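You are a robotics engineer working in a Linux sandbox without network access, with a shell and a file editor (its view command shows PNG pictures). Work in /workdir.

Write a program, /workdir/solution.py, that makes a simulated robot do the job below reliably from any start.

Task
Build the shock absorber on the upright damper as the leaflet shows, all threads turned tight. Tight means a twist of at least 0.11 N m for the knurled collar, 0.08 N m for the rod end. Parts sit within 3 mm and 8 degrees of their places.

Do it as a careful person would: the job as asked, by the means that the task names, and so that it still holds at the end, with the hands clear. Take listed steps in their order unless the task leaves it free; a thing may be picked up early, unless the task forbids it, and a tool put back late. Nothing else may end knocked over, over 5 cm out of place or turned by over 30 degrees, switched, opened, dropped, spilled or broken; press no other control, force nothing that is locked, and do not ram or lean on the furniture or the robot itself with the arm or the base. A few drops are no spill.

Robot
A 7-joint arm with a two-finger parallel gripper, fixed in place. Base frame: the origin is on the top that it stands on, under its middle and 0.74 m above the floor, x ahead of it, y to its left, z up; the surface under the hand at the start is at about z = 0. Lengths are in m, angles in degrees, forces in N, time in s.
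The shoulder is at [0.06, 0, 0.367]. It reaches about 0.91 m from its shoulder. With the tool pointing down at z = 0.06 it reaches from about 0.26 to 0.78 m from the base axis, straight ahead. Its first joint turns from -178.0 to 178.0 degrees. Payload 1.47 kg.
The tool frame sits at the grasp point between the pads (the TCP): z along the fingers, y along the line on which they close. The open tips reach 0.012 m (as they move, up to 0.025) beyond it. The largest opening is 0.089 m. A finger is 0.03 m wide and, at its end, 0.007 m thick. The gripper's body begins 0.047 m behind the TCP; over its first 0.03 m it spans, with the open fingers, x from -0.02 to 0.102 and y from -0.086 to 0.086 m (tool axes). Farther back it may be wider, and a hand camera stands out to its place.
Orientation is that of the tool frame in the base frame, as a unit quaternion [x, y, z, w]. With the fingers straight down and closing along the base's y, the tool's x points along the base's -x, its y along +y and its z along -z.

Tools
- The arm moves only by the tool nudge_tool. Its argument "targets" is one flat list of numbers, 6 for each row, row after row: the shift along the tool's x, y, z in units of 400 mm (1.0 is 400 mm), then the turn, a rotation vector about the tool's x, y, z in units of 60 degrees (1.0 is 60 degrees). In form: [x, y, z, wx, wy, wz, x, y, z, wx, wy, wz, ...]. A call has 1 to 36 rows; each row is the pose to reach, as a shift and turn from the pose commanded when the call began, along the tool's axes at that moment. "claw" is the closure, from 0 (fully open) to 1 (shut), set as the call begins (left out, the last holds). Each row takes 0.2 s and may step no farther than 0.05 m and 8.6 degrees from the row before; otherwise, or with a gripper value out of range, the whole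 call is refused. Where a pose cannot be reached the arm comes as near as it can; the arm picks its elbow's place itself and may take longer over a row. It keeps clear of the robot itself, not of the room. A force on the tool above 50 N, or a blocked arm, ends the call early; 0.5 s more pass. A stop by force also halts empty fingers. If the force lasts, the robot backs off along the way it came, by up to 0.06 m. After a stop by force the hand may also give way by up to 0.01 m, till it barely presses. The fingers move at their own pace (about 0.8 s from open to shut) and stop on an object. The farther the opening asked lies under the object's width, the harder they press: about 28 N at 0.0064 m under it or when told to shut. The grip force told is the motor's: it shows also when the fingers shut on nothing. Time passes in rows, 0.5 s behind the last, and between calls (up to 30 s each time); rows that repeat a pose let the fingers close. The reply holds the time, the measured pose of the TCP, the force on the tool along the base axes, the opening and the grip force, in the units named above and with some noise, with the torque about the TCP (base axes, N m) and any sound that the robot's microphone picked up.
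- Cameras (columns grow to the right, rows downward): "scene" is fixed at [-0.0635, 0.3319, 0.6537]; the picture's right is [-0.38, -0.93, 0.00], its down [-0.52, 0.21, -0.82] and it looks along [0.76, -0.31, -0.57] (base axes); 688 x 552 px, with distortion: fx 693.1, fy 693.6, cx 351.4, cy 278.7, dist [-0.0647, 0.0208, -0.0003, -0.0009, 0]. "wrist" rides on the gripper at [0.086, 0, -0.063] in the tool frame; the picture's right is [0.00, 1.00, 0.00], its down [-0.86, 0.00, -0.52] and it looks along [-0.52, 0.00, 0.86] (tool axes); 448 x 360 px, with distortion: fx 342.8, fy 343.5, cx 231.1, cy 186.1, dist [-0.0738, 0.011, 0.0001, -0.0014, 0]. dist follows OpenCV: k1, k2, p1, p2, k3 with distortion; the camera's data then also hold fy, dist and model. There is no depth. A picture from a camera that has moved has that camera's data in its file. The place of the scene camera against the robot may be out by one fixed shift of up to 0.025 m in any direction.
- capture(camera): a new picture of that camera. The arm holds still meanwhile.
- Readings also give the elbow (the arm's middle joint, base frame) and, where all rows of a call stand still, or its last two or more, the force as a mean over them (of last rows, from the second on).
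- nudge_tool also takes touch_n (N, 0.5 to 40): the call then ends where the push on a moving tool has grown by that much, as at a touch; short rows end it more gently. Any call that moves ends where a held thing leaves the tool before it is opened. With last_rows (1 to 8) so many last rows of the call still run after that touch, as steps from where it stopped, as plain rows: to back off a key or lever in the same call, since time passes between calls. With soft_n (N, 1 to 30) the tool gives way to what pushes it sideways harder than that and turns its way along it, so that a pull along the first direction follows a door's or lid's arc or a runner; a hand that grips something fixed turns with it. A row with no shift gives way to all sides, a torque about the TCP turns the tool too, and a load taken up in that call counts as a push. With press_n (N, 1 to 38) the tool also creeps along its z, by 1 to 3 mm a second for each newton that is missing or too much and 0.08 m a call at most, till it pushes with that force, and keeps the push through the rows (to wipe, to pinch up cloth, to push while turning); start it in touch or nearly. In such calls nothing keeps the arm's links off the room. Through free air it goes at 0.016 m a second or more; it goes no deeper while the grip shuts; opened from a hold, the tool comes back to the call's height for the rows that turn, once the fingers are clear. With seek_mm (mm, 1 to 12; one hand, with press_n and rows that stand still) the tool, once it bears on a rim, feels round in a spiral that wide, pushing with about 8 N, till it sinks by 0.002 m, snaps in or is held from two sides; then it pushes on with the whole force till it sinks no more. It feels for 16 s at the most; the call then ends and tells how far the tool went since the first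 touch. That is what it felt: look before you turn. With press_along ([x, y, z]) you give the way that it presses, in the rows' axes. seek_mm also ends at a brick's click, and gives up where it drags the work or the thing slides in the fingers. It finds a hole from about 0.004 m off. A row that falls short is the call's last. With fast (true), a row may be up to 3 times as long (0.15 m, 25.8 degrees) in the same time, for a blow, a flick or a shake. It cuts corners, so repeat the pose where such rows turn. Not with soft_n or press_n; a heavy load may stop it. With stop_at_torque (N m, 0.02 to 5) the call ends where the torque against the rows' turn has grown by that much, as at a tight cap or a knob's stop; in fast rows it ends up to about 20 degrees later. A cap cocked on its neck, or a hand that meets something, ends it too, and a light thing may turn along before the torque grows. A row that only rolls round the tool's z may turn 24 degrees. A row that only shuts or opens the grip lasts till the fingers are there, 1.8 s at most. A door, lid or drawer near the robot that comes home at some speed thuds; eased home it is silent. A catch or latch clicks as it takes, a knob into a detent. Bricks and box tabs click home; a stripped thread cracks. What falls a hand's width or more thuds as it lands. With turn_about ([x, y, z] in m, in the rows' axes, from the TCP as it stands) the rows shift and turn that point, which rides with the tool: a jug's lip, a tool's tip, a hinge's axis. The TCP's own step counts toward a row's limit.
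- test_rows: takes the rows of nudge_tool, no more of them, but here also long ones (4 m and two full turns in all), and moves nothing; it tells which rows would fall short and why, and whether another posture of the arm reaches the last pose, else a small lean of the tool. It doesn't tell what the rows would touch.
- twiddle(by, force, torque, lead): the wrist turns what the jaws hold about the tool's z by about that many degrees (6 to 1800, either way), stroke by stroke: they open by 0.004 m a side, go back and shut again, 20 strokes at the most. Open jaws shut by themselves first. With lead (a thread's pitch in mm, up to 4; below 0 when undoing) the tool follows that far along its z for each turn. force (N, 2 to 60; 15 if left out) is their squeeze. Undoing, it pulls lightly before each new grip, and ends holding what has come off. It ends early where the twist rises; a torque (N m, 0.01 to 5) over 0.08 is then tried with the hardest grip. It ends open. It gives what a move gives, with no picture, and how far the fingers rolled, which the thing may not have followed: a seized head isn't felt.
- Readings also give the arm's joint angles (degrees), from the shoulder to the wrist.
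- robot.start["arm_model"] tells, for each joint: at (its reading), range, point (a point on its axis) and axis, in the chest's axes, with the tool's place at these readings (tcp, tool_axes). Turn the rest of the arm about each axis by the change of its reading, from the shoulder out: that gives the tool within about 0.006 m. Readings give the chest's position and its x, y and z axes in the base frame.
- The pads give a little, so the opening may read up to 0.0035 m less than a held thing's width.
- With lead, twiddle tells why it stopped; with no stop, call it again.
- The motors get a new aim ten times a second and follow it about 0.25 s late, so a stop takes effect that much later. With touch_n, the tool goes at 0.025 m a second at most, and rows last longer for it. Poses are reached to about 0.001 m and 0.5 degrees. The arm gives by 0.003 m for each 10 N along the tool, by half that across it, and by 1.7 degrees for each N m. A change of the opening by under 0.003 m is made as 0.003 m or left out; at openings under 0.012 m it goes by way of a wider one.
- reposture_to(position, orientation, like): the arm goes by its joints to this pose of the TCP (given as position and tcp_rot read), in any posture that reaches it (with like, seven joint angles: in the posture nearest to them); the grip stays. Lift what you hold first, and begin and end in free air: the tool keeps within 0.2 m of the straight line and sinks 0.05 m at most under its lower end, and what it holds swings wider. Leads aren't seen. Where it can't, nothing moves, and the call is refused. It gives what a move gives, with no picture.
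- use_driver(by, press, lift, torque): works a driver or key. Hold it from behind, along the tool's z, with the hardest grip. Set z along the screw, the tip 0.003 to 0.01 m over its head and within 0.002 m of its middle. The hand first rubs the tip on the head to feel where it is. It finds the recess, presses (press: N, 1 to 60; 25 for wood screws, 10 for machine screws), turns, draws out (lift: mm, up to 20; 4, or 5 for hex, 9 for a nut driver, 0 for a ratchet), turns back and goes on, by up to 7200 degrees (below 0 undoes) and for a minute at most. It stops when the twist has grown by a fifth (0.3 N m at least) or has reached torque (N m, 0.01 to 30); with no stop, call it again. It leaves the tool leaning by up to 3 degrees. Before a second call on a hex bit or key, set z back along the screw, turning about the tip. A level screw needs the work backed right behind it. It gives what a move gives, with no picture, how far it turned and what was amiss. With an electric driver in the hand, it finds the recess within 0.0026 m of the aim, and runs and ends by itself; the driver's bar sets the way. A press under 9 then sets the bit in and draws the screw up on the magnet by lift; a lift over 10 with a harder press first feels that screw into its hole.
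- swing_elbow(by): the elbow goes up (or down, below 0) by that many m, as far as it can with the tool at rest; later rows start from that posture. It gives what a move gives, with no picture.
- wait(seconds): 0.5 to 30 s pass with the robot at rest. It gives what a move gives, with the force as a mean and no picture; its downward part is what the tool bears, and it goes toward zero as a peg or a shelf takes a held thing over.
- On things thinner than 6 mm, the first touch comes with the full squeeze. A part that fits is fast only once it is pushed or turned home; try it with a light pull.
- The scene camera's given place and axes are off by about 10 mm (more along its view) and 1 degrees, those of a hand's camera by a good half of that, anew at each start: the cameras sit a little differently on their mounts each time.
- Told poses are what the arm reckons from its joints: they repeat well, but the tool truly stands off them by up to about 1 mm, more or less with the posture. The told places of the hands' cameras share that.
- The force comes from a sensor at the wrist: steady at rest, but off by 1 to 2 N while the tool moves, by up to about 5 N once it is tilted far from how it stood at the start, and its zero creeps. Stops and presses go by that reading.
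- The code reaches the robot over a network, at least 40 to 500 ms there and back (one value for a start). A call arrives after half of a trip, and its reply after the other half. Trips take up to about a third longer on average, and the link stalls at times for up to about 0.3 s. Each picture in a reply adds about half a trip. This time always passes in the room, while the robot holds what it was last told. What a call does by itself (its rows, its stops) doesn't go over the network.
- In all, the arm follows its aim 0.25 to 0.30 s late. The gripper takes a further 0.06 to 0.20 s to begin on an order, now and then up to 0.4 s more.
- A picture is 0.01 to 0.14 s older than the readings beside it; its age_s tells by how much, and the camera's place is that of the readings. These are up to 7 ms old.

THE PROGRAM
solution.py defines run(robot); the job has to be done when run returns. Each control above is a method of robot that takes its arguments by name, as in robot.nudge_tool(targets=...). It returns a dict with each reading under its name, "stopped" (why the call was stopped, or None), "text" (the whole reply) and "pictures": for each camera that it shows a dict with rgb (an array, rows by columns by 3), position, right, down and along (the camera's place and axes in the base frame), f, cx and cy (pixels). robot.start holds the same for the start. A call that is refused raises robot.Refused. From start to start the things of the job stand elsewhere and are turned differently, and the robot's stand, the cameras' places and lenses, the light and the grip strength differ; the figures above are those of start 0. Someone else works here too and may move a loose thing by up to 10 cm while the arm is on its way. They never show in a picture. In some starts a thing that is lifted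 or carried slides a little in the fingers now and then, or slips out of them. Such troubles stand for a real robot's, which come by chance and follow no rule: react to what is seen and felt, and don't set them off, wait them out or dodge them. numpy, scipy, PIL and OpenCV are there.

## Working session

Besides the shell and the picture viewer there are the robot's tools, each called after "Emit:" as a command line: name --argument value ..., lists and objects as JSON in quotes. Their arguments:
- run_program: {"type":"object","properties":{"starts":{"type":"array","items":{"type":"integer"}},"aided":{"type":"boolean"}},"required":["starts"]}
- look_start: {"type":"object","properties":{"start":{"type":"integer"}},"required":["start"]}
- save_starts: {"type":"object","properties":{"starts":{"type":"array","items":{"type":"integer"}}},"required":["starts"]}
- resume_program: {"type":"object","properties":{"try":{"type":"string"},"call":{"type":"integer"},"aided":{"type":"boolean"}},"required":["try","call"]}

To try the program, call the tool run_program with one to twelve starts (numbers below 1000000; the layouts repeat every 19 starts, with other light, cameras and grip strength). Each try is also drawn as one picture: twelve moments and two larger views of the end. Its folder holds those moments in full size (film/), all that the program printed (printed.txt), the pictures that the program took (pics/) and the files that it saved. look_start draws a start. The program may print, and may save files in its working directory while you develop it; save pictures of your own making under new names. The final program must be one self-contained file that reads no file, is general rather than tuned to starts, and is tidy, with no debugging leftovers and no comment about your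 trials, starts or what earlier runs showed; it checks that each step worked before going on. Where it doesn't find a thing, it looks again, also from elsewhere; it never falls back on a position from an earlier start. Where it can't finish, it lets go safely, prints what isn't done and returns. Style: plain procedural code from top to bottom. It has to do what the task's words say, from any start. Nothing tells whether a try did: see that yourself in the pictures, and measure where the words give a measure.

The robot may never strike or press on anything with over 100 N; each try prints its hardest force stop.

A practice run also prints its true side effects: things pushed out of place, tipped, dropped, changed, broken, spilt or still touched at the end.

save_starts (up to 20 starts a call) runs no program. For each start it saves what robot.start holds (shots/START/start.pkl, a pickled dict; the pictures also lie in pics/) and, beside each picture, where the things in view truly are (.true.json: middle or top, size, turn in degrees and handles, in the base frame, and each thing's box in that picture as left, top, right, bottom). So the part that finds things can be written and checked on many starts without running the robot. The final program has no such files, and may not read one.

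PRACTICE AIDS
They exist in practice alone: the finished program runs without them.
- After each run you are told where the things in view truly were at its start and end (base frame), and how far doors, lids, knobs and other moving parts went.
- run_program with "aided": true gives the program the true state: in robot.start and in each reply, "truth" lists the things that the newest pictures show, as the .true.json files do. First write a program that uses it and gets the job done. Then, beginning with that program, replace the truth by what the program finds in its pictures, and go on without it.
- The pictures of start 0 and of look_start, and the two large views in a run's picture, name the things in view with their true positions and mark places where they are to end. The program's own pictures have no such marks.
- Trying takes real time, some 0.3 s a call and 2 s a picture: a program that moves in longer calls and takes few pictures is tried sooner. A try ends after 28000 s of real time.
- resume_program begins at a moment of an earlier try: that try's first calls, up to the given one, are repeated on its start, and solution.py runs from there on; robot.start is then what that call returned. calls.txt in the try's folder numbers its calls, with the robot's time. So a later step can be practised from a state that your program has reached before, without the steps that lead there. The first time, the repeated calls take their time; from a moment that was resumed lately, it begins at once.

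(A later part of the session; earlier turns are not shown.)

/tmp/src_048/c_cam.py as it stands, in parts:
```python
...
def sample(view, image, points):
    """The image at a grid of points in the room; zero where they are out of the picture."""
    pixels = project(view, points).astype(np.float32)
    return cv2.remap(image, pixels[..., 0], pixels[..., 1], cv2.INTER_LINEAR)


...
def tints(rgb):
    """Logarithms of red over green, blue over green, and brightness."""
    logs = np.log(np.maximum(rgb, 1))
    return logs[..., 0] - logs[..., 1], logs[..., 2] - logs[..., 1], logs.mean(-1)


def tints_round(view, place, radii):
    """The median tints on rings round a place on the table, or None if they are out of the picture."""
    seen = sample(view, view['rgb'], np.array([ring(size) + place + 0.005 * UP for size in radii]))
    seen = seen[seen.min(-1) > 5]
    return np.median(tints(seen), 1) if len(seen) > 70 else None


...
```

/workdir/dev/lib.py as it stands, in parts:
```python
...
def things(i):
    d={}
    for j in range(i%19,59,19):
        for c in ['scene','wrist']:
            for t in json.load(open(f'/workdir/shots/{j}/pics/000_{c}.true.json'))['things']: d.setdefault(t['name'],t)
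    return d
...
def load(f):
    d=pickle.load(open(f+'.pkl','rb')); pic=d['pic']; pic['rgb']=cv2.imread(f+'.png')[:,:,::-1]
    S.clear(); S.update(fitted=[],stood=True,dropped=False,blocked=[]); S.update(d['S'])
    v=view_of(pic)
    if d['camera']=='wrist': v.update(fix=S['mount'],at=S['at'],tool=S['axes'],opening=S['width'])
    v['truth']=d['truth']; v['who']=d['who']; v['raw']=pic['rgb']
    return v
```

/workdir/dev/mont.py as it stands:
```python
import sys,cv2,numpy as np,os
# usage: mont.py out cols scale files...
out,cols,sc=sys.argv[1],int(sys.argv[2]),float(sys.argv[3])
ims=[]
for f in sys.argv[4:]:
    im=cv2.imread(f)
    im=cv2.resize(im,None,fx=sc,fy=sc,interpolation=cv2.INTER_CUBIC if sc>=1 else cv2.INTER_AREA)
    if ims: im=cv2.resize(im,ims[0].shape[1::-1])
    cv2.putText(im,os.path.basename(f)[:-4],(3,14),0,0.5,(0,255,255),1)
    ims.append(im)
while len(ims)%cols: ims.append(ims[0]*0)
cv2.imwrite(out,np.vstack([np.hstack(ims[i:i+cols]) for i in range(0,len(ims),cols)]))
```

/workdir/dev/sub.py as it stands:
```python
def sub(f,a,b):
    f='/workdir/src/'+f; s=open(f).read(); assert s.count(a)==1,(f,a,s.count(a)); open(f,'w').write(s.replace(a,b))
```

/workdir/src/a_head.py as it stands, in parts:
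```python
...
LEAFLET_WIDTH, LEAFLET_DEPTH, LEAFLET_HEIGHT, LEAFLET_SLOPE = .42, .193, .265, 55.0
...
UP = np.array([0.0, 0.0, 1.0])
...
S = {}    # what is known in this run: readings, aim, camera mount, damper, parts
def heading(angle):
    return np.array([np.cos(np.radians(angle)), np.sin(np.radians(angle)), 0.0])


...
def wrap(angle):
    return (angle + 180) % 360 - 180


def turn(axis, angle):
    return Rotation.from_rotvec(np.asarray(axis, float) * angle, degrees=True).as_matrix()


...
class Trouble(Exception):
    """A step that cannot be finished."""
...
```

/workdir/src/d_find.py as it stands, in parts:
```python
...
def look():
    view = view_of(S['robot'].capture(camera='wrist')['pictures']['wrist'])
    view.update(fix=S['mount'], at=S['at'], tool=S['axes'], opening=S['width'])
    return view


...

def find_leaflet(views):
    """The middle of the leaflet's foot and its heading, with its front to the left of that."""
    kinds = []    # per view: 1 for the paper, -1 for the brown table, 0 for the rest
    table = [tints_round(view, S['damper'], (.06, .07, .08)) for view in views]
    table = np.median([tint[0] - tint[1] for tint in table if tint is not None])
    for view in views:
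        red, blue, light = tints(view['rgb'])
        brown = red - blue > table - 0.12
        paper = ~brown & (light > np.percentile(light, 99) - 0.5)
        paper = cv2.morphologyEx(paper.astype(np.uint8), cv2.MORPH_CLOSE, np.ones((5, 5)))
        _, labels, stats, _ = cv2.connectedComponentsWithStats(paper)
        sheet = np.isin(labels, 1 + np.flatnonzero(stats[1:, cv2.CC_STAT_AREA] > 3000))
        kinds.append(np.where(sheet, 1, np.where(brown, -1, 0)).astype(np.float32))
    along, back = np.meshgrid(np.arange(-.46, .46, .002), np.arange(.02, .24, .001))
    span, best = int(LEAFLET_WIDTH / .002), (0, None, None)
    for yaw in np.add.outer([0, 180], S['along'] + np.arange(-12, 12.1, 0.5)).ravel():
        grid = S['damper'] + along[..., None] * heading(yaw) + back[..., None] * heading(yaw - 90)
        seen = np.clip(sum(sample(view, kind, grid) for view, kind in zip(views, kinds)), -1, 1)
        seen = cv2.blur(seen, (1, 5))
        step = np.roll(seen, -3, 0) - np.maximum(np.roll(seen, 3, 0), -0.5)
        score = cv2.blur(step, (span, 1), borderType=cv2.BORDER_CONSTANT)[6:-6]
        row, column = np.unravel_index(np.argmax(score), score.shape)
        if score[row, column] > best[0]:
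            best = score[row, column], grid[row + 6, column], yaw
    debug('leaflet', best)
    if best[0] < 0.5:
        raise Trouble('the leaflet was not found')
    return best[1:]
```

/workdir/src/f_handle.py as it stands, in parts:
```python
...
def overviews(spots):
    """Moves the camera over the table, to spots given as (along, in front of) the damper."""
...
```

```bash
cd /workdir; cat src/f_handle.py
```

```text
def scan():
    """Takes a picture and updates the places of the loose parts; gives the poses seen in it."""
    loose, seen = [name for name in PARTS if name not in S['fitted'] and name != S['held']], {}
    for name, (misfit, pose, share) in spot_parts(look(), loose).items():
        moved = np.linalg.norm(S['places'].get(name, pose)[0] - pose[0])
        if moved < 0.12 or misfit < 0.001:
            seen[name] = pose
            if name not in S['places'] or share > 0.85 or moved > 0.01:
                S['places'][name] = pose
    debug('scan', {n[-6:]: (np.round(m[0] * 1000, 1).tolist(), round(float(m[1][2, 2]), 1)) for n, m in seen.items()})
    return seen


def overviews(spots):
    """Moves the camera over the table, to spots given as (along, in front of) the damper."""
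    for along, front in spots:
        target = S['damper'] + turn(UP, S['leaflet'][1] if 'leaflet' in S else S['along']) @ [along, front, 0]
        target += (np.clip(radius(target), 0.22, 0.75) - radius(target)) * heading(azimuth(target))
        pose = viewpoint(target, 0.44)
        if pose is not None:
            travel(*pose)
            yield


def survey():
    views = [look() for _ in overviews([(0.2, 0), (0, 0), (-0.2, 0)])]
    S['leaflet'] = find_leaflet(views)
    best = {}
    for view in views:
        for name, match in spot_parts(view, PARTS).items():
            if name not in best or match[0] < best[name][0]:
                best[name] = match
    S['places'] = {name: match[1] for name, match in best.items()}
    debug('survey', {n: (np.round(m[1][0] * 1000, 1).tolist(), round(m[1][1][2, 2], 1), round(m[0] * 1000, 1), round(m[2], 1)) for n, m in best.items()})


def search(name):
    """Looks for a part from above, first round its last place and then all over the table."""
    last = S['places'].pop(name, (S['damper'], None))[0]
    near = turn(UP, S['leaflet'][1]).T @ (last - S['damper'])
    jaws(0.089)
    for _ in overviews([near[:2], (0, .1), (.2, .05), (-.2, .05), (-.1, -.05), (.1, -.05), (.35, -.05), (.3, .15)]):
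        if name in scan():
            return True
    return False


# ---------------------------------------------------------------- handling the parts

def standing(name):
    return abs(S['places'][name][1][2, 2]) > 0.9


def upright(name):
    return S['places'][name][1][2, 2] > 0.9


def grip_width(name, tool):
    """The part's size between the jaws."""
    return PARTS[name]['width'] if standing(name) else np.ptp(outline(name, *S['places'][name]) @ tool[:, 1])


def grip_pose(name, yaw, lean):
    """The TCP's pose for taking a part from the table, with the fingertips just clear of it."""
    middle, axes = S['places'][name]
    tool, lowest = hand(yaw, lean), 0.0015 + 1.3 * ground(middle)
    if standing(name):
        offset = np.interp(abs(lean), [20, 45], [0.007, 0.0135]) * np.sign(lean)
        height = max(lowest, ground(middle) + PARTS[name]['tips']) + (0.0155 - abs(offset)) * abs(np.sin(np.radians(lean)))
        return np.r_[middle[:2], height] - tool @ [offset, 0, 0.025], tool
    if name == 'rod end' and abs(axes[:, 2] @ tool[:, 1]) < 0.5:
        middle = middle + (EYE_HEIGHT - length(name) / 2) * axes[:, 2]
    height = max(lowest, middle[2] - 0.008) + 0.0155 * abs(np.sin(np.radians(lean)))
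    return np.r_[middle[:2], height] - tool @ [0, 0, 0.025], tool


def above(pose, height=0.065):
    return pose[0] + height * UP, pose[1]


def before(pose, distance=0.065):
    """A pose on the way to a grip. With its camera lowered, the hand comes along its fingers."""
    place, tool = pose
    return place + distance * (-tool[:, 2] if tool[2, 0] < -0.1 else UP), tool


def plan_grip(name, leans, skews=(0,)):
    """The roomiest of the ways to take a part that the arm can reach: (yaw, lean, opening), or None."""
    middle, axes = S['places'][name]
    yaws = azimuth(middle) + np.arange(-140, 141, 10)
    if not standing(name):
        yaws = bearing(axes[:, 2]) + np.add.outer([0, 180, 90, 270], skews).ravel()
    elif name == 'rod end':
        yaws = bearing(axes[:, 0]) + np.array([0, 180])
    options = []
    for yaw, lean, slack in itertools.product(yaws, leans, (0.016, 0.008)):
        pose = grip_pose(name, yaw, lean)
        opening = grip_width(name, pose[1]) + slack
        room = min(room_at(*before(pose, distance), opening, [name]) for distance in (0, 0.03, 0.065))
        if room > 0.0015 and not any(np.linalg.norm(pose[0] - place) < 0.008 and np.trace(tool.T @ pose[1]) > 2.93
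                                     for place, tool in S['blocked']):
            cost = (abs(lean) / 4000 + abs(wrap(yaw - azimuth(middle))) / 30000 - slack / 2 - min(room, 0.012)
                    + 0.02 * abs(axes[:, 2] @ pose[1][:, 1]))
            options.append((cost, yaw, lean, opening))
    for _, yaw, lean, opening in sorted(options):
        pose = grip_pose(name, yaw, lean)
        if reachable(*pose) and reachable(*before(pose)) and reachable(*above(before(pose), 0.1)):
            return yaw, lean, opening
    return None


def inspect(name):
    """Brings the hand over a part and measures it there; gives the way to take it, or None."""
    misses = 0
    for _ in range(8):
        if name not in S['places'] and not search(name):
            break
        expected = S['places'][name]
        way = (plan_grip(name, [0]) or plan_grip(name, [-10, 10, -20, 20]) or plan_grip(name, [-30, 30, -40, 40])
               or plan_grip(name, [0, -20, 20, -40, 40], SKEWS))
        debug('way', name, way)
        if way is None:
            if not search(name):
                break
            continue
        travel(*above(before(grip_pose(name, *way[:2])), 0.05 * (misses % 3)))
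        jaws(max(way[2], 0.05) if room_at(*S['aim'], max(way[2], 0.05)) > 0.005 else way[2])
        if name not in scan():
            misses += 1
            if not search(name) or misses < 3:    # at last, the place as seen from high up has to do
                continue
        middle, axes = S['places'][name]
        again = plan_grip(name, [way[1]]) or plan_grip(name, [way[1]], SKEWS)
        if again and np.linalg.norm(middle - expected[0]) < 0.012 and abs(axes[2, 2] - expected[1][2, 2]) < 0.5:
            return again
    raise Trouble('the %s was not found within reach' % name)


def measure_across(name, yaw):
    """Sharpens a standing part's place with a picture from the side; False if it has moved."""
    middle, axes = S['places'][name]
    for quarter in (90, -90):
        pose = before(grip_pose(name, yaw + quarter, 0))
        if workable(pose, S['opening'], [name]):
            travel(*pose)
            shift = scan().get(name, [middle + UP])[0] - middle
            debug('! across', np.round(shift @ heading(yaw) * 1000, 1))
            if np.linalg.norm(shift) > 0.005:
                return False
            S['places'][name] = middle + shift @ heading(yaw) * heading(yaw), axes
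            break
    return True


def take(name, pose, opening):
    """Closes on a part that has just been measured and lifts it; False if it isn't in the jaws."""
    jaws(opening)
    travel(*before(pose, 0.05))
    if not move(*pose, step=0.004, touch_n=4):
        if S['at'][2] > pose[0][2] + 0.002:
            S['blocked'].append(pose)
            move(*before(pose))
            return False
        move(pose[0] + 0.001 * UP, pose[1])
    width = grip_width(name, pose[1])
    jaws(width - 0.009)
    if abs(S['width'] - width) > 0.0035:
        jaws(opening)
        move(*before(pose))
        return False
    middle, axes = S['places'].pop(name)
    S['hold'] = S['axes'].T @ (middle - S['at']) * [1, 0, 1], S['axes'].T @ axes
    S['held'], S['gripped'] = name, S['width']
    S['grasp'] = look(), S['hold']
    move(*before(pose))
    return True


def check_hold():
    """Looks at the held part and notes how far it has slid along the fingers since it was taken."""
    first, (middle, axes) = S['grasp']
    slide = spot_slide(first, look(), S['held'], (middle, axes))
    S['hold'] = middle + [0, 0, slide], axes
    debug("! slide" if abs(slide) > 0.0008 else "slide", S["held"], round(slide * 1000, 1))
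    return slide


def let_go():
    """Opens the jaws, and notes the part as standing on the table under them."""
    name, (middle, axes) = S['held'], S['hold']
    middle, top = S['at'] + S['axes'] @ middle, S['axes'] @ axes
    if abs(top[2, 2]) > 0.7:
        S['places'][name] = resting(name, 180 * (top[2, 2] < 0), middle, bearing(top[:, 0]) - 90)
    else:
        S['places'][name] = resting(name, 90, middle, bearing(top[:, 2]))
    S['held'] = None
    jaws(S['gripped'] + 0.014)


def carrying(place, tool):
    """The TCP's pose that puts the lowest point of the held part at a place, under its middle."""
    body = outline(S['held'], *S['hold']) @ tool.T
    return place - np.r_[(tool @ S['hold'][0])[:2], body[:, 2].min()], tool


def set_down(place, tool):
    pose = carrying(place, tool)
    travel(*above(pose, 0.055))
    move(*above(pose, 0.015), step=0.005, touch_n=4)
    move(*above(pose, -0.008), step=0.0015, touch_n=2)
    let_go()
    rise(0.06)


def free_spots(name):
    """Bare places for a part, in front of the damper and well within reach, the roomiest first."""
    spots = [S['damper'] + turn(UP, S['leaflet'][1]) @ [along, front, 0]
             for along in np.arange(-.24, .25, .03) for front in (0, .03, .06, .09, .12, .15)]
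    rooms = [(min(clearance(spot[None], [name]), 0.1), spot) for spot in spots if 0.36 < radius(spot) < 0.66]
    rooms.sort(key=lambda item: 0.1 * np.linalg.norm(item[1] - S['damper']) + 0.05 * (radius(item[1]) > 0.58) - item[0])
    return [spot for room, spot in rooms if room > 0.035]


def workable(pose, opening, ignore):
    """There is room for the hand at a pose and over it, and the arm gets there."""
    poses = [above(pose, height) for height in (0, 0.05)]
    return all(room_at(*pose, opening, ignore) > 0.008 for pose in poses) and all(reachable(*pose) for pose in poses)


def tipping(name, middle, yaw):
    """The hand's pose for taking a part from behind, to stand it on the side that points to yaw."""
    tool = hand(yaw, -TIPPING_LEAN)
    back = 0.003 if standing(name) else np.clip(0.75 * S['places'][name][0][2], 0.0075, 0.010)
    corner = np.r_[middle[:2], 0.0012] - back * heading(yaw)
    return corner - tool @ [-0.015, 0, 0.025], tool


def standing_place(name, lean):
    """A bare spot, and the hand's axes, for standing a part down with the hand at the given lean."""
    for spot, side in itertools.product(free_spots(name), SIDES):
        yaw = azimuth(spot) + side
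        tool = hand(yaw, lean)
        pose = spot + (0.6 * length(name) + 0.005) * UP - 0.02 * tool[:, 2], tool
        retakes = [(spot + 0.035 * UP, hand(yaw + quarter)) for quarter in (-90, 90)]
        if workable(pose, 0.05, [name]) and any(workable(retake, 0.05, [name]) for retake in retakes):
            return spot, tool
    raise Trouble('there is no room to put the %s down' % name)


def stand_up(name, way):
    """Tips a part over by a quarter turn towards upright, or first lays it where there is room for that."""
    middle, axes = S['places'][name]
    lower, flips = bearing(-axes[:, 2]), (0,) if name in ('rod end', 'spring cup') else (0, 180)
    if standing(name):
        lower, flips = way[0], SIDES
    opening = np.ptp(outline(name, middle, axes) @ heading(lower + 90)) + 0.016
    for flip in flips:
        pose = tipping(name, middle, lower + flip)
        if workable(pose, opening, [name]):
            S['places'][name] = middle, turn(UP, flip) @ axes
            if take(name, pose, opening):
                set_down(*standing_place(name, (94 if name == 'rod end' else 90) - TIPPING_LEAN))
                S['stood'] = name == 'rod end'
            return
    for spot, side in itertools.product(free_spots(name), SIDES):
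        yaw = azimuth(spot) + side
        tool = turn(UP, yaw - lower) @ hand(*way[:2])
        if (all(workable(tipping(name, spot, yaw + error), opening + 0.006, [name]) for error in (-10, 10))
                and workable((spot + 0.002 * UP - 0.025 * tool[:, 2], tool), way[2], [name])):
            if take(name, grip_pose(name, *way[:2]), way[2]):
                set_down(spot, tool)
            return
    raise Trouble('there is no room to stand the %s up' % name)


def fetch(name):
    """Ends with the part held upright in a hand that points straight down."""
    for _ in range(10):
        way = inspect(name)
        level = off_plate(S['places'][name][0]) > PARTS[name]['width'] / 2    # else it may lean on the plate
        if not upright(name):
            stand_up(name, way)
        elif name == 'rod end' and way[1] == 0 and not measure_across(name, way[0]):
            continue
        elif take(name, grip_pose(name, *way[:2]), way[2]):
            if way[1] == 0 and level:
                return
            set_down(*standing_place(name, way[1]))
    raise Trouble('the %s could not be picked up' % name)
```

```bash
cd /workdir; cat src/g_build.py src/z_run.py; cat dev/lib.py; cat dev/t11.py; cat dev/wrap.py
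```

```text
# ---------------------------------------------------------------- building

def held_height():
    """The height of the held part's lowest point."""
    return (S['at'] + outline(S['held'], *S['hold']) @ S['axes'].T)[:, 2].min()


def touch_down(spot, tool, lowest):
    """Lowers the hand at a spot till it touches something; False if it gets all the way down."""
    return not move(np.r_[spot[:2], lowest], tool, step=0.004, touch_n=3)


def lower(name, place, tool):
    """Feeds the held part down the rod by touch; True once it is seated or the hand can go no lower."""
    seat, idle = PARTS[name]['seat'], S['force']
    lowest = max(place[2] - held_height() + seat - 0.005, ROD_TIP - 0.041)
    spot, probes, tip = place, [-0.0025, 0.0025, 0, -0.0045, 0.0045], -1
    if name == 'rod end':    # it sinks only 2 mm, so its rim first feels how high the rod's tip is
        move(place + 0.0045 * tool[:, 1])
        touch_down(S['aim'][0], tool, lowest)
        tip = S['at'][2]
        debug('depth', name, round(held_height(), 4))
        rise(0.005)
        move(np.r_[place[:2], S['aim'][0][2]])
    for attempt in range(16):
        touched = touch_down(spot, tool, lowest)
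        touch = S['at']
        debug('depth', name, round(held_height(), 4), np.round(tool.T @ (touch - place) * 1000, 1)[:2], touched)
        if name == 'rod end':
            tip = max(tip, touch[2])
            if S['force'][2] < idle[2] - 2 and attempt < 3:    # it binds and would catch late, so it is seated anew
                debug('! binds')
                follow([(touch + 0.002 * UP, tool)] * 4)
                spot, S['aim'] = touch, (S['at'], tool)
                continue
            if not touched or touch[2] < tip - 0.0014:
                return touched and touch[2] > tip - 0.0035
        else:
            if touched and seat + 0.002 < held_height() < seat + 0.007:
                check_hold()
            if touch[2] < lowest + 0.001 or held_height() < seat + 0.002:
                return held_height() < ROD_TIP - 0.01
        follow([(touch - 0.0025 * UP, tool)] * 3)
        push = (S['force'] - idle) * [1, 1, 0]
        debug('push', np.round(tool.T @ (S['force'] - idle), 1), round(held_height(), 4))
        if held_height() > ROD_TIP - 0.0008 and np.linalg.norm(push) < 1.5:
            if not probes:
                return False
            rise(0.006)
            spot = place + probes.pop(0) * tool[:, 0]
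            move(np.r_[spot[:2], S['aim'][0][2]])
        else:
            spot = touch + push * (0.00015 + 0.0005 / max(np.linalg.norm(push), 1))
            move(np.r_[spot[:2], S['at'][2] + 0.0005])
    return False


def catch_thread():
    """Starts the rod end's thread; False if it yields to a light pull. It will be tight where it has caught."""
    place, tool = S['at'], S['aim'][1]
    follow([(place - 0.0015 * UP, tool)] * 3)
    move(place - 0.0015 * UP, turn(UP, -CATCH) @ tool)
    move(place)
    if move(place + 0.007 * UP, step=0.0008, touch_n=5):
        debug('! loose')
        return False
    move(place)
    return True


def put_on(name):
    """Puts the held part over the rod and lets it go there, or else sets it down again and gives False."""
    tool = hand(outward())
    over = S['damper'] + (ROD_TIP + 0.014) * UP
    travel(*carrying(over, tool))
    for _ in range(3 if name == 'rod end' else 1):
        if abs(check_hold()) > 0.0045:
            break
        top = carrying(over, tool)
        settle(*top, within=0.0007)
        if lower(name, *top) and (name != 'rod end' or catch_thread()):
            S['held'] = None
            if name != 'rod end':
                jaws(S['gripped'] + 0.014)
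            return True
        move(np.r_[S['aim'][0][:2], top[0][2]])
        move(*top)
    debug('! again', name)
    set_down(*standing_place(name, 0))
    return False


def press_home(name):
    """Presses on a part's top with the fingertips; False if the part is not on the damper."""
    tool, top = hand(outward()), PARTS[name]['seat'] + length(name) + finger_length(0)
    move(np.r_[S['damper'][:2], max(top + 0.014, S['at'][2] + length(name) - PARTS[name]['tips'] + 0.004)], tool)
    jaws(PARTS[name]['gap'])
    for force in (4, 10, 16):
        move(S['damper'] + (top - 0.003) * UP, tool, step=0.003, touch_n=force)
        debug('! top', name[:2] + name[-1], round((S['at'][2] - top) * 1000, 1))
        excess = S['at'][2] - top
        rise(0.003)
        if excess < 0.002:
            break
    move(S['damper'] + 0.19 * UP)
    if excess > 0.002:
        raise Trouble('the %s does not go down to its seat' % name)
    return excess > -0.0022


def twist():
    """The torque with which the damper resists a clockwise turn."""
    return S['torque'][2] + np.cross(S['at'] - S['damper'], S['force'])[2]


def screw(name, pose_at, yaw, span, enough):
    """Turns a part clockwise, in strokes between the yaws of span, till enough(twist, yaw) holds.

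    Gives the last yaw if the twist that ends with the grip shows it to be tight, or else None."""
    lead, depth, rising, tight = THREADS[name]
    sunk, width = 0.0, PARTS[name]['width']

    def sweep(by, step, **options):
        feed, count = lead / 360 * (S['opening'] < width), int(abs(by) / step) + 1
        return follow([pose_at(yaw + share * by, min(sunk - share * by * feed, depth))
                       for share in np.arange(1, count + 1) / count], **options)

    idle = twist()
    while sunk < depth + 1.5 * lead:
        jaws(width - 0.009)
        if abs(S['width'] - width) > 0.0035:
            break
        creep = 0
        while yaw > span[1] - (20 if creep else -0.5) and not (creep and enough(twist() - idle, yaw)):
            by = -2 if creep else span[1] - yaw
            if not sweep(by, 4.5, **({} if creep else dict(stop_at_torque=rising))):
                by, creep = wrap(yaw_lean(S['axes'])[0] - yaw - by / 2) + by / 2, 4
            yaw, sunk = yaw + by, sunk - by * lead / 360
            creep = max(creep - 1, int(twist() - idle > rising))
            debug('twist', round(twist() - idle, 3), 'turned', round(sunk / lead * 360), 'yaw', round(yaw - outward()))
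        held, done = twist(), creep and enough(twist() - idle, yaw)
        jaws(width + (0.024 if name == 'rod end' else 0.012))
        if done and held - twist() >= tight:
            debug('tight', name, held - twist(), sunk / lead * 360, yaw - outward())
            return yaw
        if not done:
            sweep(span[0] - yaw, 20 if name == 'rod end' else 8)
            yaw = span[0]
            raise_elbow()
        idle = twist()
        sunk += 0.02 * lead * bool(done)
    return None


def tighten_collar():
    """Turns the collar with the hand leaning clear of the rod; False if the collar is not there."""
    name, lean, pad = 'knurled collar', 22, np.array([-0.005, 0, 0.016])
    middle = S['damper'] + (PARTS[name]['seat'] + length(name) / 2) * UP

    def pose_at(yaw, sunk):
        return middle - sunk * UP - hand(yaw, lean) @ pad, hand(yaw, lean)

    jaws(0.05)
    move(S['damper'] + 0.19 * UP)
    scan()
    for stroke, aside in itertools.product((120, 60, 30), (15, 30, 0, 45, 60, -15, 90, 105, 120, -30, -45)):
        first = S['leaflet'][1] + 90 + aside
        poses = [pose_at(yaw, 0.006) for yaw in np.linspace(first, first - stroke - 20, 7)]
        if all(room_at(*pose, 0.046, ['damper']) > 0.004 and reachable(*pose) for pose in poses):
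            break
    else:
        raise Trouble('there is no room to turn the collar')
    start = pose_at(first, 0)
    travel(*above(start, 0.12))
    move(*above(start, 0.04))
    move(*start, step=0.004, touch_n=5)
    jaws(PARTS[name]['width'] - 0.009)
    there = abs(S['width'] - PARTS[name]['width']) < 0.0035
    jaws(0.046)
    if there and screw(name, pose_at, first, (first, first - stroke), lambda torque, yaw: torque > 0.24) is None:
        raise Trouble('the collar does not come tight')
    rise(0.14)
    return there


def retake_rod_end():
    """Grips a rod end that has left the fingers but stayed on the rod; False if there is none."""
    part = PARTS['rod end']
    jaws(0.035)
    travel(S['damper'] + 0.2 * UP, hand(outward()))
    move(S['damper'] + (part['seat'] + part['tips'] + finger_length(0)) * UP, step=0.004, touch_n=3)
    jaws(part['width'] - 0.009)
    if abs(S['width'] - part['width']) < 0.002:
        return True
    rise(0.04)
    return False


def tighten_rod_end():
    start, wanted = S['at'], outward()
    yaw = wanted + wrap(yaw_lean(S['aim'][1])[0] - wanted)
    yaw = screw('rod end', lambda yaw, sunk: (start - sunk * UP, hand(yaw)), yaw, (wanted + 90, wanted - 90),
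                lambda torque, yaw: torque > 0.2 or torque > 0.095 and -30 < yaw - wanted < -3.5)
    if yaw is None:
        raise Trouble('the rod end does not come tight')
    rise(0.07)
    if abs(yaw - wanted) > 8:
        print('The rod end is tight, but its eye is turned by %.0f degrees.' % (yaw - wanted))


def fit(name):
    """Fetches a part and fits it; begins again when it slips out or does not go on."""
    for _ in range(8):
        try:
            fetch(name)
            if not put_on(name):
                continue
        except Slipped:
            debug('! slipped', name, np.round(S['at'] * 1000))
            let_go()
            S['dropped'] = True
            rise(max(0.17 - S['at'][2], 0.02))
            S['robot'].wait(seconds=2)
            if np.linalg.norm((S['at'] - S['damper'])[:2]) > 0.02 or name == 'rod end' and not retake_rod_end():
                continue
        if name == 'rod end':
            return tighten_rod_end()
        if tighten_collar() if name == 'knurled collar' else press_home(name):
            S['places'].pop(name, None)
            return
    raise Trouble('the %s could not be put on' % name)


def begin(robot):
    start = robot.start
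    camera = view_of(start['pictures']['wrist'])
    S.clear()
    note(start)
    model = {key: np.array(start['arm_model'][key], float) for key in ('at', 'point', 'axis', 'tcp', 'tool_axes')}
    chest = np.array(start['chest position'], float)
    S.update(robot=robot, model=model, chest=chest, shoulder=chest + model['point'][1],
             aim=(S['at'], S['axes']), opening=S['width'], mount=np.zeros(6), places={}, held=None, fitted=[], stood=False, dropped=False, blocked=[],
             lens=S['axes'].T @ (camera['origin'] - S['at']), gaze=S['axes'].T @ camera['axes'][:, 2])


def withdraw():
    """Puts down what is still held and lifts the hand clear."""
    try:
        if S['held']:
            rise(max(ROD_TIP + 0.02 - held_height(), 0))
            set_down(*standing_place(S['held'], yaw_lean(S['axes'])[1]))
    except (Trouble, Slipped, S['robot'].Refused):
        pass
    S['held'] = None
    jaws(S['width'] + 0.014)
    rise(max(0.22 - S['at'][2], 0))


def run(robot):
    begin(robot)
    try:
        calibrate(*find_damper())
        survey()
        for name in PARTS:
            fit(name)
            S['fitted'].append(name)
        print('The shock absorber is built.')
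    except (Trouble, robot.Refused) as trouble:
        withdraw()
        print('Stopped, because %s. Not done: %s.' % (trouble, ', '.join(list(PARTS)[len(S['fitted']):])))
import glob,pickle,json,sys,os
for f in sorted(glob.glob('/workdir/src/*.py')): exec(compile(open(f).read(),f,'exec'))
np.set_printoptions(precision=4,suppress=True,linewidth=170)
def things(i):
    d={}
    for j in range(i%19,59,19):
        for c in ['scene','wrist']:
            for t in json.load(open(f'/workdir/shots/{j}/pics/000_{c}.true.json'))['things']: d.setdefault(t['name'],t)
    return d
def debug(*a): print('  #',*a)
def load(f):
    d=pickle.load(open(f+'.pkl','rb')); pic=d['pic']; pic['rgb']=cv2.imread(f+'.png')[:,:,::-1]
    S.clear(); S.update(fitted=[],stood=True,dropped=False,blocked=[]); S.update(d['S'])
    v=view_of(pic)
    if d['camera']=='wrist': v.update(fix=S['mount'],at=S['at'],tool=S['axes'],opening=S['width'])
    v['truth']=d['truth']; v['who']=d['who']; v['raw']=pic['rgb']
    return v
exec(open('dev/lib.py').read())
from multiprocessing import Pool
D=pickle.load(open('w/dampers.pkl','rb'))
def debug(*a): DBG.append(a)
def first(i):
    s=pickle.load(open(f'shots/{i}/start.pkl','rb')); o=[]
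    for c,p in s['pictures'].items():
        q=spot_damper(view_of(p)); o.append(-1 if q is None else round(np.linalg.norm(q-D[i%19])*1000))
    return o
def job(d):
    global DBG; DBG=[]
    i=int(d.split('start')[1]); fs=sorted(glob.glob(d+'/*.pkl')); V=[load(f[:-4]) for f in fs[:16]]
    v=[v for v in V if 'find_damper' in v['who']][-1 if i!=27 else 0] if V else None
    if v is None: return [i]
    cal=[v for v in V if 'calibrate' in v['who']]; sv=[v for v in V if 'survey' in v['who']]
    p=spot_damper(v)
    if p is None: return i,'no damper'
    place,yaw,px=spot_screws(v,p,azimuth(p)+np.arange(-90,90,2)); o=[i,sum(q is not None for q in px)]
    if len(cal)==10:
        S['mount']=np.zeros(6)
        try:
            fit_mount(cal,place,yaw,False); fit_mount(cal,S['damper'],S['along'],False); e=np.linalg.norm(S['damper']-D[i%19])*1000
            fit_mount(cal,D[i%19],S['along'],True)
            o+=[DBG[0][1],DBG[2][1],round(DBG[2][2],2),round(e,1),round((S['along']+22.5)%45-22.5,1),round(S['mount'][2]*1000)]
        except Trouble as e: o.append(str(e))
        if sv:
            foot,yaw=find_leaflet([dict(v,fix=S['mount']) for v in sv]); t=things(i).get('leaflet') or [v['truth']['leaflet'] for v in V if 'leaflet' in v['truth']][0]
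            rel=turn(UP,yaw).T@(np.array(t['centre'])-foot)
            o+=[round(DBG[-1][1][0],1),round(rel[0]*1000),round(rel[1]*1000),round(wrap(yaw-t['yaw']+180))]
    return o
if __name__=='__main__':
  with Pool(2) as P:
    R=np.array(P.map(first,range(59))); print('missing',(R<0).sum(0),'both',np.flatnonzero((R<0).all(1)),'max',R.max(0),np.flatnonzero((R>70).any(1)))
    R=P.map(job,sorted(glob.glob('runs/03[0567]_*')+glob.glob('runs/027_*')+glob.glob('runs/01[89]_*')) if len(sys.argv)<2 else sys.argv[1:])
    print([r for r in R if len(r)!=12]); A=np.array([r for r in R if len(r)==12],float)
    print('screws0 n1 n3 res err yaw mountz lscore l0 l1 lyaw'); print(np.round(np.percentile(A[:,1:],[0,10,50,90,100],axis=0),1))


import pickle, sys, time, traceback
np.set_printoptions(precision=4, suppress=True, linewidth=220)
DEV = dict(n=0, truth={}, t=0, calls=0)


def log(*a):
    with open('log.txt', 'a') as f:
        print(*a, file=f)


def debug(*a):
    log('  #', *a)


class Logged:
    def __init__(self, robot):
        self.r, self.start, self.Refused = robot, robot.start, robot.Refused
        self.take(robot.start)

    def take(self, reply):
        t = reply.get('truth')
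        t = t['things'] if isinstance(t, dict) else t
        DEV['now'] = {x['name']: x for x in t or []}
        DEV['truth'].update(DEV['now'])

    def who(self):
        names = [f.name + ':' + str(f.lineno) if k == 0 else f.name for k, f in enumerate(traceback.extract_stack()[::-1][2:]) if f.name not in ('<module>', 'run', 'real_run')]
        return '<'.join(n for n in [x.split(':')[0] for x in names[:5]] if n not in ('follow', 'main', '_run', 'call', '_run_code', '_run_module_as_main'))

    def capture(self, camera):
        reply = self.r.capture(camera=camera)
        DEV['calls'] += 1
        self.take(reply)
        pic = dict(reply['pictures'][camera])
        name = '%03d' % DEV['n']
        DEV['n'] += 1
        cv2.imwrite(name + '.png', pic.pop('rgb')[:, :, ::-1])
        keep = {k: v for k, v in S.items() if k != 'robot'}
        pickle.dump(dict(pic=pic, S=keep, truth=DEV['now'], camera=camera, who=self.who(), call=DEV['calls']), open(name + '.pkl', 'wb'))
        extra = ''
        held = S.get('held')
        if held and held in DEV['now']:
            t = DEV['now'][held]
            extra = 'TRUE in hand %s tilt %s yaw %s' % (np.round(S['axes'].T @ (np.array(t['centre']) - S['at']) * 1000, 1), t['tilt'], t['yaw'])
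        log('c%d' % DEV['calls'], 'PIC', name, camera, self.who(), extra)
        return reply

    def __getattr__(self, name):
        def call(**kw):
            reply = getattr(self.r, name)(**kw)
            DEV['calls'] += 1
            R = Rotation.from_quat(reply['tcp_rot']).as_matrix()
            opts = {k: (round(v, 3) if isinstance(v, float) else v) for k, v in kw.items() if k not in ('targets', 'position', 'orientation', 'like', 'turn_about')}
            log('c%d t%.0f' % (DEV['calls'], reply['time']), name[:3], len(kw.get('targets', [])) // 6, self.who(), opts or '', 'p', np.round(np.array(reply['position']) * 1000, 1), 'yl %.1f %.1f' % yaw_lean(R),
                  'e', np.round((np.array(reply['position']) - S['aim'][0]) * 1000, 1), 'F', reply['ft_force'], 'T', reply['torque'], 'w', reply['grip_width'], 'j', np.round(reply['joint angles']).astype(int),
                  ('STOP ' + reply['stopped'][:250]) if reply['stopped'] else '', ('SOUND ' + str(reply['sound'])) if reply.get('sound') else '')
            return reply
        return call


real_run = run


def run(robot):
    real_run(Logged(robot))
```

```bash
cd /workdir; python dev/mont.py /tmp/m.png 3 1 runs/055_start1021/011.png runs/055_start1021/012.png runs/055_start1021/013.png; ls runs/055_start1021 | head -50; cat dev/t27.py | head -50
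```

```text
000.pkl
000.png
001.pkl
001.png
002.pkl
002.png
003.pkl
003.png
004.pkl
004.png
005.pkl
005.png
006.pkl
006.png
007.pkl
007.png
008.pkl
008.png
009.pkl
009.png
010.pkl
010.png
011.pkl
011.png
012.pkl
012.png
013.pkl
013.png
calls.txt
film
film.png
log.txt
pics
printed.txt
solution.py
# offline regression of all parts in scan/survey pictures: misses, errors, false matches
exec(open('dev/lib.py').read())
from multiprocessing import Pool
import time
def job(f):
    p=pickle.load(open(f,'rb')); s=p['S']
    if p['camera']!='wrist' or not ('scan' in p['who'] or 'survey' in p['who']) or not p['truth']: return []
    v=load(f[:-4]); loose=[n for n in PARTS if n not in S['fitted'] and n!=S['held']]
    g=sorted(glob.glob(os.path.dirname(f)+'/*.pkl'))[-1]; l=pickle.load(open(g,'rb'))['S'].get('leaflet')
    if l is None: return []
    S['leaflet']=l
    found=spot_parts(v,loose); out=[]
    for n in loose:
        t=p['truth'].get(n); m=found.get(n)
        if not t:
            if m: out.append((f[5:-4],n,'false',round(m[0]*1000,1),np.round(m[1][0],2).tolist()))
            continue
        c=np.array(t['centre']); q=project(v,c); d=np.linalg.norm(c-v['origin']); hover=d<0.30 and np.linalg.norm((c-v['at'])[:2])<0.05
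        if m:
            e=np.linalg.norm((m[1][0]-c)[:2])*1000
            if e>12: out.append((f[5:-4],n,'false',round(m[0]*1000,1),round(e)))
            elif (abs(m[1][1][2,2])<.5)!=(45<t['tilt']<135): out.append((f[5:-4],n,'stance'+'H'*int(hover),round(m[0]*1000,1),round(e)))
            else: out.append((f[5:-4],n,'hover' if hover else 'far',m[0]*1000,e))
        elif hover and not 'tighten' in p['who']: out.append((f[5:-4],n,'miss',0,0))
    return out
fs=sorted(f for g in sys.argv[1:] for f in glob.glob('runs/'+g+'/*.pkl'))
R=sum(Pool(2).map(job,fs,chunksize=20),[])
for k in ('hover','far'):
    print(k,{n[-6:]:(len(e),round(float(np.percentile(e,90)),1),round(float(max(e)),1)) for n in PARTS for e in [[x[4] for x in R if x[1]==n and x[2]==k]] if e})
for k in ('miss','false','stanceH','stance'):
    r=[(x[0],x[1][-6:],float(x[3]),x[4]) for x in R if x[2]==k]; print(k,len(r),r[:14])
```

View /tmp/m.png

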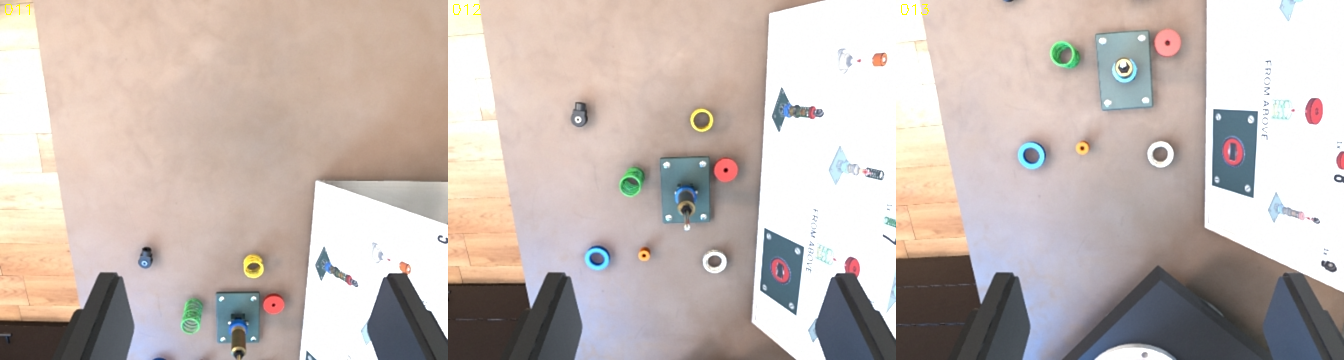

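```bash
cd /workdir; cat > dev/t29.py <<'E'
exec(open('dev/lib.py').read())
d=sys.argv[1]
V=[v for v in (load(f[:-4]) for f in sorted(glob.glob(d+'/*.pkl'))[:18]) if 'survey' in v['who']]
table = [tints_round(view, S['damper'], (.06, .07, .08)) for view in V]
print(table)
table = np.median([tint[0] - tint[1] for tint in table if tint is not None])
rows=[]
for view in V:
    red, blue, light = tints(view['rgb'])
    brown = red - blue > table - 0.12
    paper = ~brown & (light > np.percentile(light, 99) - 0.5)
    o=np.zeros(red.shape+(3,),np.uint8); o[brown]=(0,80,160); o[paper]=255
    rows.append(np.vstack([o,np.repeat(np.clip((light-np.percentile(light,99)+1)*255,0,255).astype(np.uint8)[...,None],3,2)]))
cv2.imwrite('/tmp/m.png',np.hstack(rows))
E
python dev/t29.py runs/055_start1021
```

```text
[array([ 0.0831, -0.0357,  5.1545], dtype=float32), array([ 0.0775, -0.0331,  5.1458], dtype=float32), array([ 0.0988, -0.0493,  5.2873], dtype=float32)]
```

View /tmp/m.png

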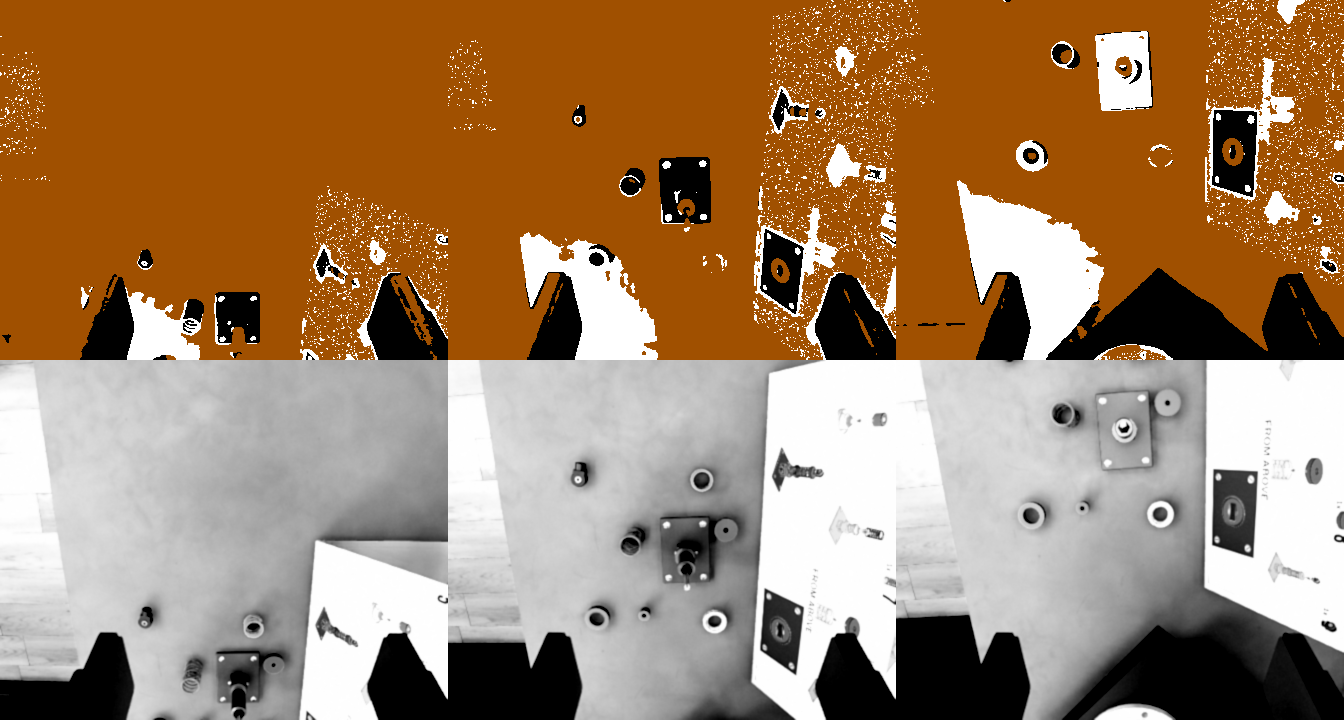

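```bash
cd /workdir; cat > dev/t30.py <<'E'
exec(open('dev/lib.py').read())
from multiprocessing import Pool
def debug(*a): pass
def find2(views):
    along, back = np.meshgrid(np.arange(-.46, .46, .002), np.arange(.02, .24, .001))
    span, res = int(LEAFLET_WIDTH / .002), []
    whites=[]
    for view in views:
        red, blue, light = tints(view['rgb'])
        whites.append(cv2.medianBlur((light + 0.5*(blue - red)).astype(np.float32),3))
    for yaw in np.add.outer([0, 180], S['along'] + np.arange(-12, 12.1, 0.5)).ravel():
        grid = S['damper'] + along[..., None] * heading(yaw) + back[..., None] * heading(yaw - 90)
        total=0
        for view, white in zip(views, whites):
            seen = sample(view, white, grid)
            behind, ahead = np.roll(seen, -3, 0), np.roll(seen, 3, 0)
            total = total + np.clip((behind - ahead) / 0.3, -1, 1) * (ahead > 3) * (behind > np.percentile(white[::4,::4], 99) - 0.7)
        step = cv2.blur(np.clip(total,-1,1).astype(np.float32),(1,5))
        score = cv2.blur(step, (span, 1), borderType=cv2.BORDER_CONSTANT)[6:-6]
        row, column = np.unravel_index(np.argmax(score), score.shape)
        res.append((score[row, column], grid[row + 6, column], yaw))
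    n=len(res)//2
    a,b=sorted([max(res[:n],key=lambda r:r[0]),max(res[n:],key=lambda r:r[0])],key=lambda r:-r[0])
    return a,b[0]
def job(d):
    i=int(d.split('start')[1]); fs=sorted(glob.glob(d+'/*.pkl'))[:18]
    fs=[f for f in fs if 'survey' in pickle.load(open(f,'rb'))['who']]
    if not fs: return None
    V=[load(f[:-4]) for f in fs]
    if 'leaflet' in S: del S['leaflet']
    (sc,foot,yaw),other=find2(V); t=things(i).get('leaflet') or [v['truth']['leaflet'] for v in V if 'leaflet' in v['truth']][0]
    rel=turn(UP,yaw).T@(np.array(t['centre'])-foot)
    try:
        f0,y0=find_leaflet(V); r0=turn(UP,y0).T@(np.array(t['centre'])-f0)
    except Trouble: r0=np.zeros(3)*np.nan
    return [i,sc,other,rel[0]*1000,rel[1]*1000,wrap(yaw-t['yaw']+180),r0[0]*1000,r0[1]*1000,(turn(UP,yaw).T@(foot-S['damper']))[1]*1000]
if __name__=='__main__':
  with Pool(2) as P:
    ds={}
    for d in sorted(glob.glob('runs/0[2345]*_start*')):
        if os.path.exists(d+'/013.pkl') and 'survey' in ''.join(pickle.load(open(f'{d}/{k:03d}.pkl','rb'))['who'] for k in (11,12,13)): ds[d.split('start')[1]]=d
    A=np.array([r for r in P.map(job,list(ds.values())) if r]); print(len(A))
    print('start score other l0 l1 yaw old0 old1 back'); print(np.round(np.nanpercentile(A,[0,10,50,90,100],axis=0),2))
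    print(np.round(A[np.argsort(A[:,1]-A[:,2])[:6]],2)); print(np.round(A[np.argsort(-abs(A[:,3]))[:6]],2))
E
time python dev/t30.py
```

```text
82
start score other l0 l1 yaw old0 old1 back
[[   0.      0.86    0.21  -10.03  -99.45   -0.77   -8.48  -97.45 -111.  ]
 [   8.1     0.95    0.25   -3.64  -95.56   -0.52   -4.64  -94.58 -110.  ]
 [  42.5     1.      0.33    1.05  -94.43    0.     -0.51  -93.63 -105.  ]
 [1016.9     1.      0.43    8.73  -92.91    0.51    3.14  -92.36  -64.1 ]
 [1025.      1.      0.54   11.38  -89.65    2.32    4.59  -89.7   -51.  ]]
[[1009.      1.      0.54    8.75  -96.2    -0.29   -1.25  -95.2  -108.  ]
 [  51.      1.      0.51    7.31  -95.67   -0.07    1.31  -93.67 -108.  ]
 [  35.      0.94    0.43   -2.57  -94.24    0.2    -3.17  -94.12  -65.  ]
 [  18.      0.99    0.48   -0.86  -94.61    0.32   -4.64  -91.42 -109.  ]
 [1023.      0.95    0.44    0.25  -93.77   -0.45   -1.15  -93.91  -66.  ]
 [  55.      0.89    0.37   -0.81  -93.92   -0.21   -0.08  -93.61  -52.  ]]
[[  57.      1.      0.35   11.38  -96.1    -0.17    1.38  -94.1  -103.  ]
 [  22.      1.      0.32   11.07  -95.16   -0.07    1.07  -94.16 -109.  ]
 [  56.      1.      0.41   10.77  -95.69   -0.12   -1.23  -94.69 -108.  ]
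 [1020.      1.      0.33   10.33  -94.42   -0.6     4.56  -94.26 -109.  ]
 [  47.      1.      0.39   10.23  -95.14   -0.01    2.23  -94.14 -109.  ]
 [  40.      0.94    0.29  -10.03  -92.29    1.78   -8.48  -91.71 -111.  ]]
real	3m27.181s
user	5m7.900s
sys	1m21.906s
```

```bash
cd /workdir; cat > /tmp/e.py <<'E'
exec(open('dev/sub.py').read())
s=open('src/d_find.py').read()
a=s.index('def find_leaflet(views):')
s=s[:a]+'''def find_leaflet(views):
    """The middle of the leaflet's foot and its heading, with its front to the left of that; or None."""
    whites = [cv2.medianBlur(light + (blue - red) / 2, 3) for red, blue, light in (tints(view['rgb']) for view in views)]
    papers = [np.percentile(white, 99) - 0.7 for white in whites]
    along, back = np.meshgrid(np.arange(-.46, .46, .002), np.arange(.02, .24, .001))
    span, best = int(LEAFLET_WIDTH / .002), (0.65, None)
    for yaw in np.add.outer([0, 180], S['along'] + np.arange(-12, 12.1, 0.5)).ravel():
        grid = S['damper'] + along[..., None] * heading(yaw) + back[..., None] * heading(yaw - 90)
        step = np.zeros(back.shape, np.float32)    # from the table up to the white paper
        for view, white, paper in zip(views, whites, papers):
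            seen = sample(view, white, grid)
            behind, ahead = np.roll(seen, -3, 0), np.roll(seen, 3, 0)
            step += np.clip((behind - ahead) / 0.3, -1, 1) * (ahead > 3) * (behind > paper)
        score = cv2.blur(np.clip(step, -1, 1), (span, 5), borderType=cv2.BORDER_CONSTANT)
        score = cv2.blur(score, (15, 3))[6:-6]
        row, column = np.unravel_index(np.argmax(score), score.shape)
        if score[row, column] > best[0]:
            best = score[row, column], (grid[row + 6, column], yaw)
    debug('leaflet', best)
    return best[1]
'''
open('src/d_find.py','w').write(s)
sub('f_handle.py','''    views = [look() for _ in overviews([(0.2, 0), (0, 0), (-0.2, 0)])]
    S['leaflet'] = find_leaflet(views)
    best = {}
''','''    """Finds the leaflet, which the arm has to keep clear of, and the loose parts."""
    views, best = [], {}
    for spots in ([(.2, 0), (0, 0), (-.2, 0)], [(-.1, .08), (.1, .08), (.1, -.08), (-.1, -.08)]):
        views += [look() for _ in overviews(spots)]
        leaflet = find_leaflet(views)
        if leaflet:
            break
    else:
        raise Trouble('the leaflet was not found')
    S['leaflet'] = leaflet
''')
E
python /tmp/e.py; python - <<'E'
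s=open('/workdir/dev/t30.py').read()
a=s.index('def find2'); b=s.index('def job')
s=s[:a]+s[b:]
s=s.replace("def debug(*a): pass","def debug(*a): DBG.append(a)\nDBG=[]")
s=s.replace("(sc,foot,yaw),other=find2(V);","foot,yaw=find_leaflet(V); sc=DBG[-1][1][0]; other=0;")
a=s.index('    try:'); b=s.index('    return [i')
s=s[:a]+"    r0=rel\n"+s[b:]
open('/workdir/dev/t30.py','w').write(s)
E
time python dev/t30.py
```

```text
82
start score other l0 l1 yaw old0 old1 back
[[   0.      0.85    0.    -17.17  -98.45   -0.77  -17.17  -98.45 -112.  ]
 [   8.1     0.93    0.    -10.58  -95.2    -0.47  -10.58  -95.2  -110.  ]
 [  42.5     0.98    0.      0.53  -93.98   -0.07    0.53  -93.98 -106.  ]
 [1016.9     0.99    0.      5.08  -92.76    0.35    5.08  -92.76  -64.2 ]
 [1025.      1.      0.      7.38  -90.65    1.82    7.38  -90.65  -51.  ]]
[[1024.      0.85    0.    -13.42  -93.2     0.15  -13.42  -93.2   -52.  ]
 [  55.      0.87    0.    -14.81  -93.92   -0.21  -14.81  -93.92  -52.  ]
 [  17.      0.9     0.    -15.89  -93.56    0.35  -15.89  -93.56  -51.  ]
 [  16.      0.9     0.    -13.01  -90.65    0.83  -13.01  -90.65  -67.  ]
 [1004.      0.91    0.    -15.15  -93.78    0.13  -15.15  -93.78  -66.  ]
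 [  40.      0.92    0.    -16.26  -91.51    1.28  -16.26  -91.51 -112.  ]]
[[  35.      0.92    0.    -17.17  -94.12   -0.3   -17.17  -94.12  -66.  ]
 [  40.      0.92    0.    -16.26  -91.51    1.28  -16.26  -91.51 -112.  ]
 [  17.      0.9     0.    -15.89  -93.56    0.35  -15.89  -93.56  -51.  ]
 [1004.      0.91    0.    -15.15  -93.78    0.13  -15.15  -93.78  -66.  ]
 [  55.      0.87    0.    -14.81  -93.92   -0.21  -14.81  -93.92  -52.  ]
 [1024.      0.85    0.    -13.42  -93.2     0.15  -13.42  -93.2   -52.  ]]
real	1m54.393s
user	2m38.276s
sys	0m56.484s
```

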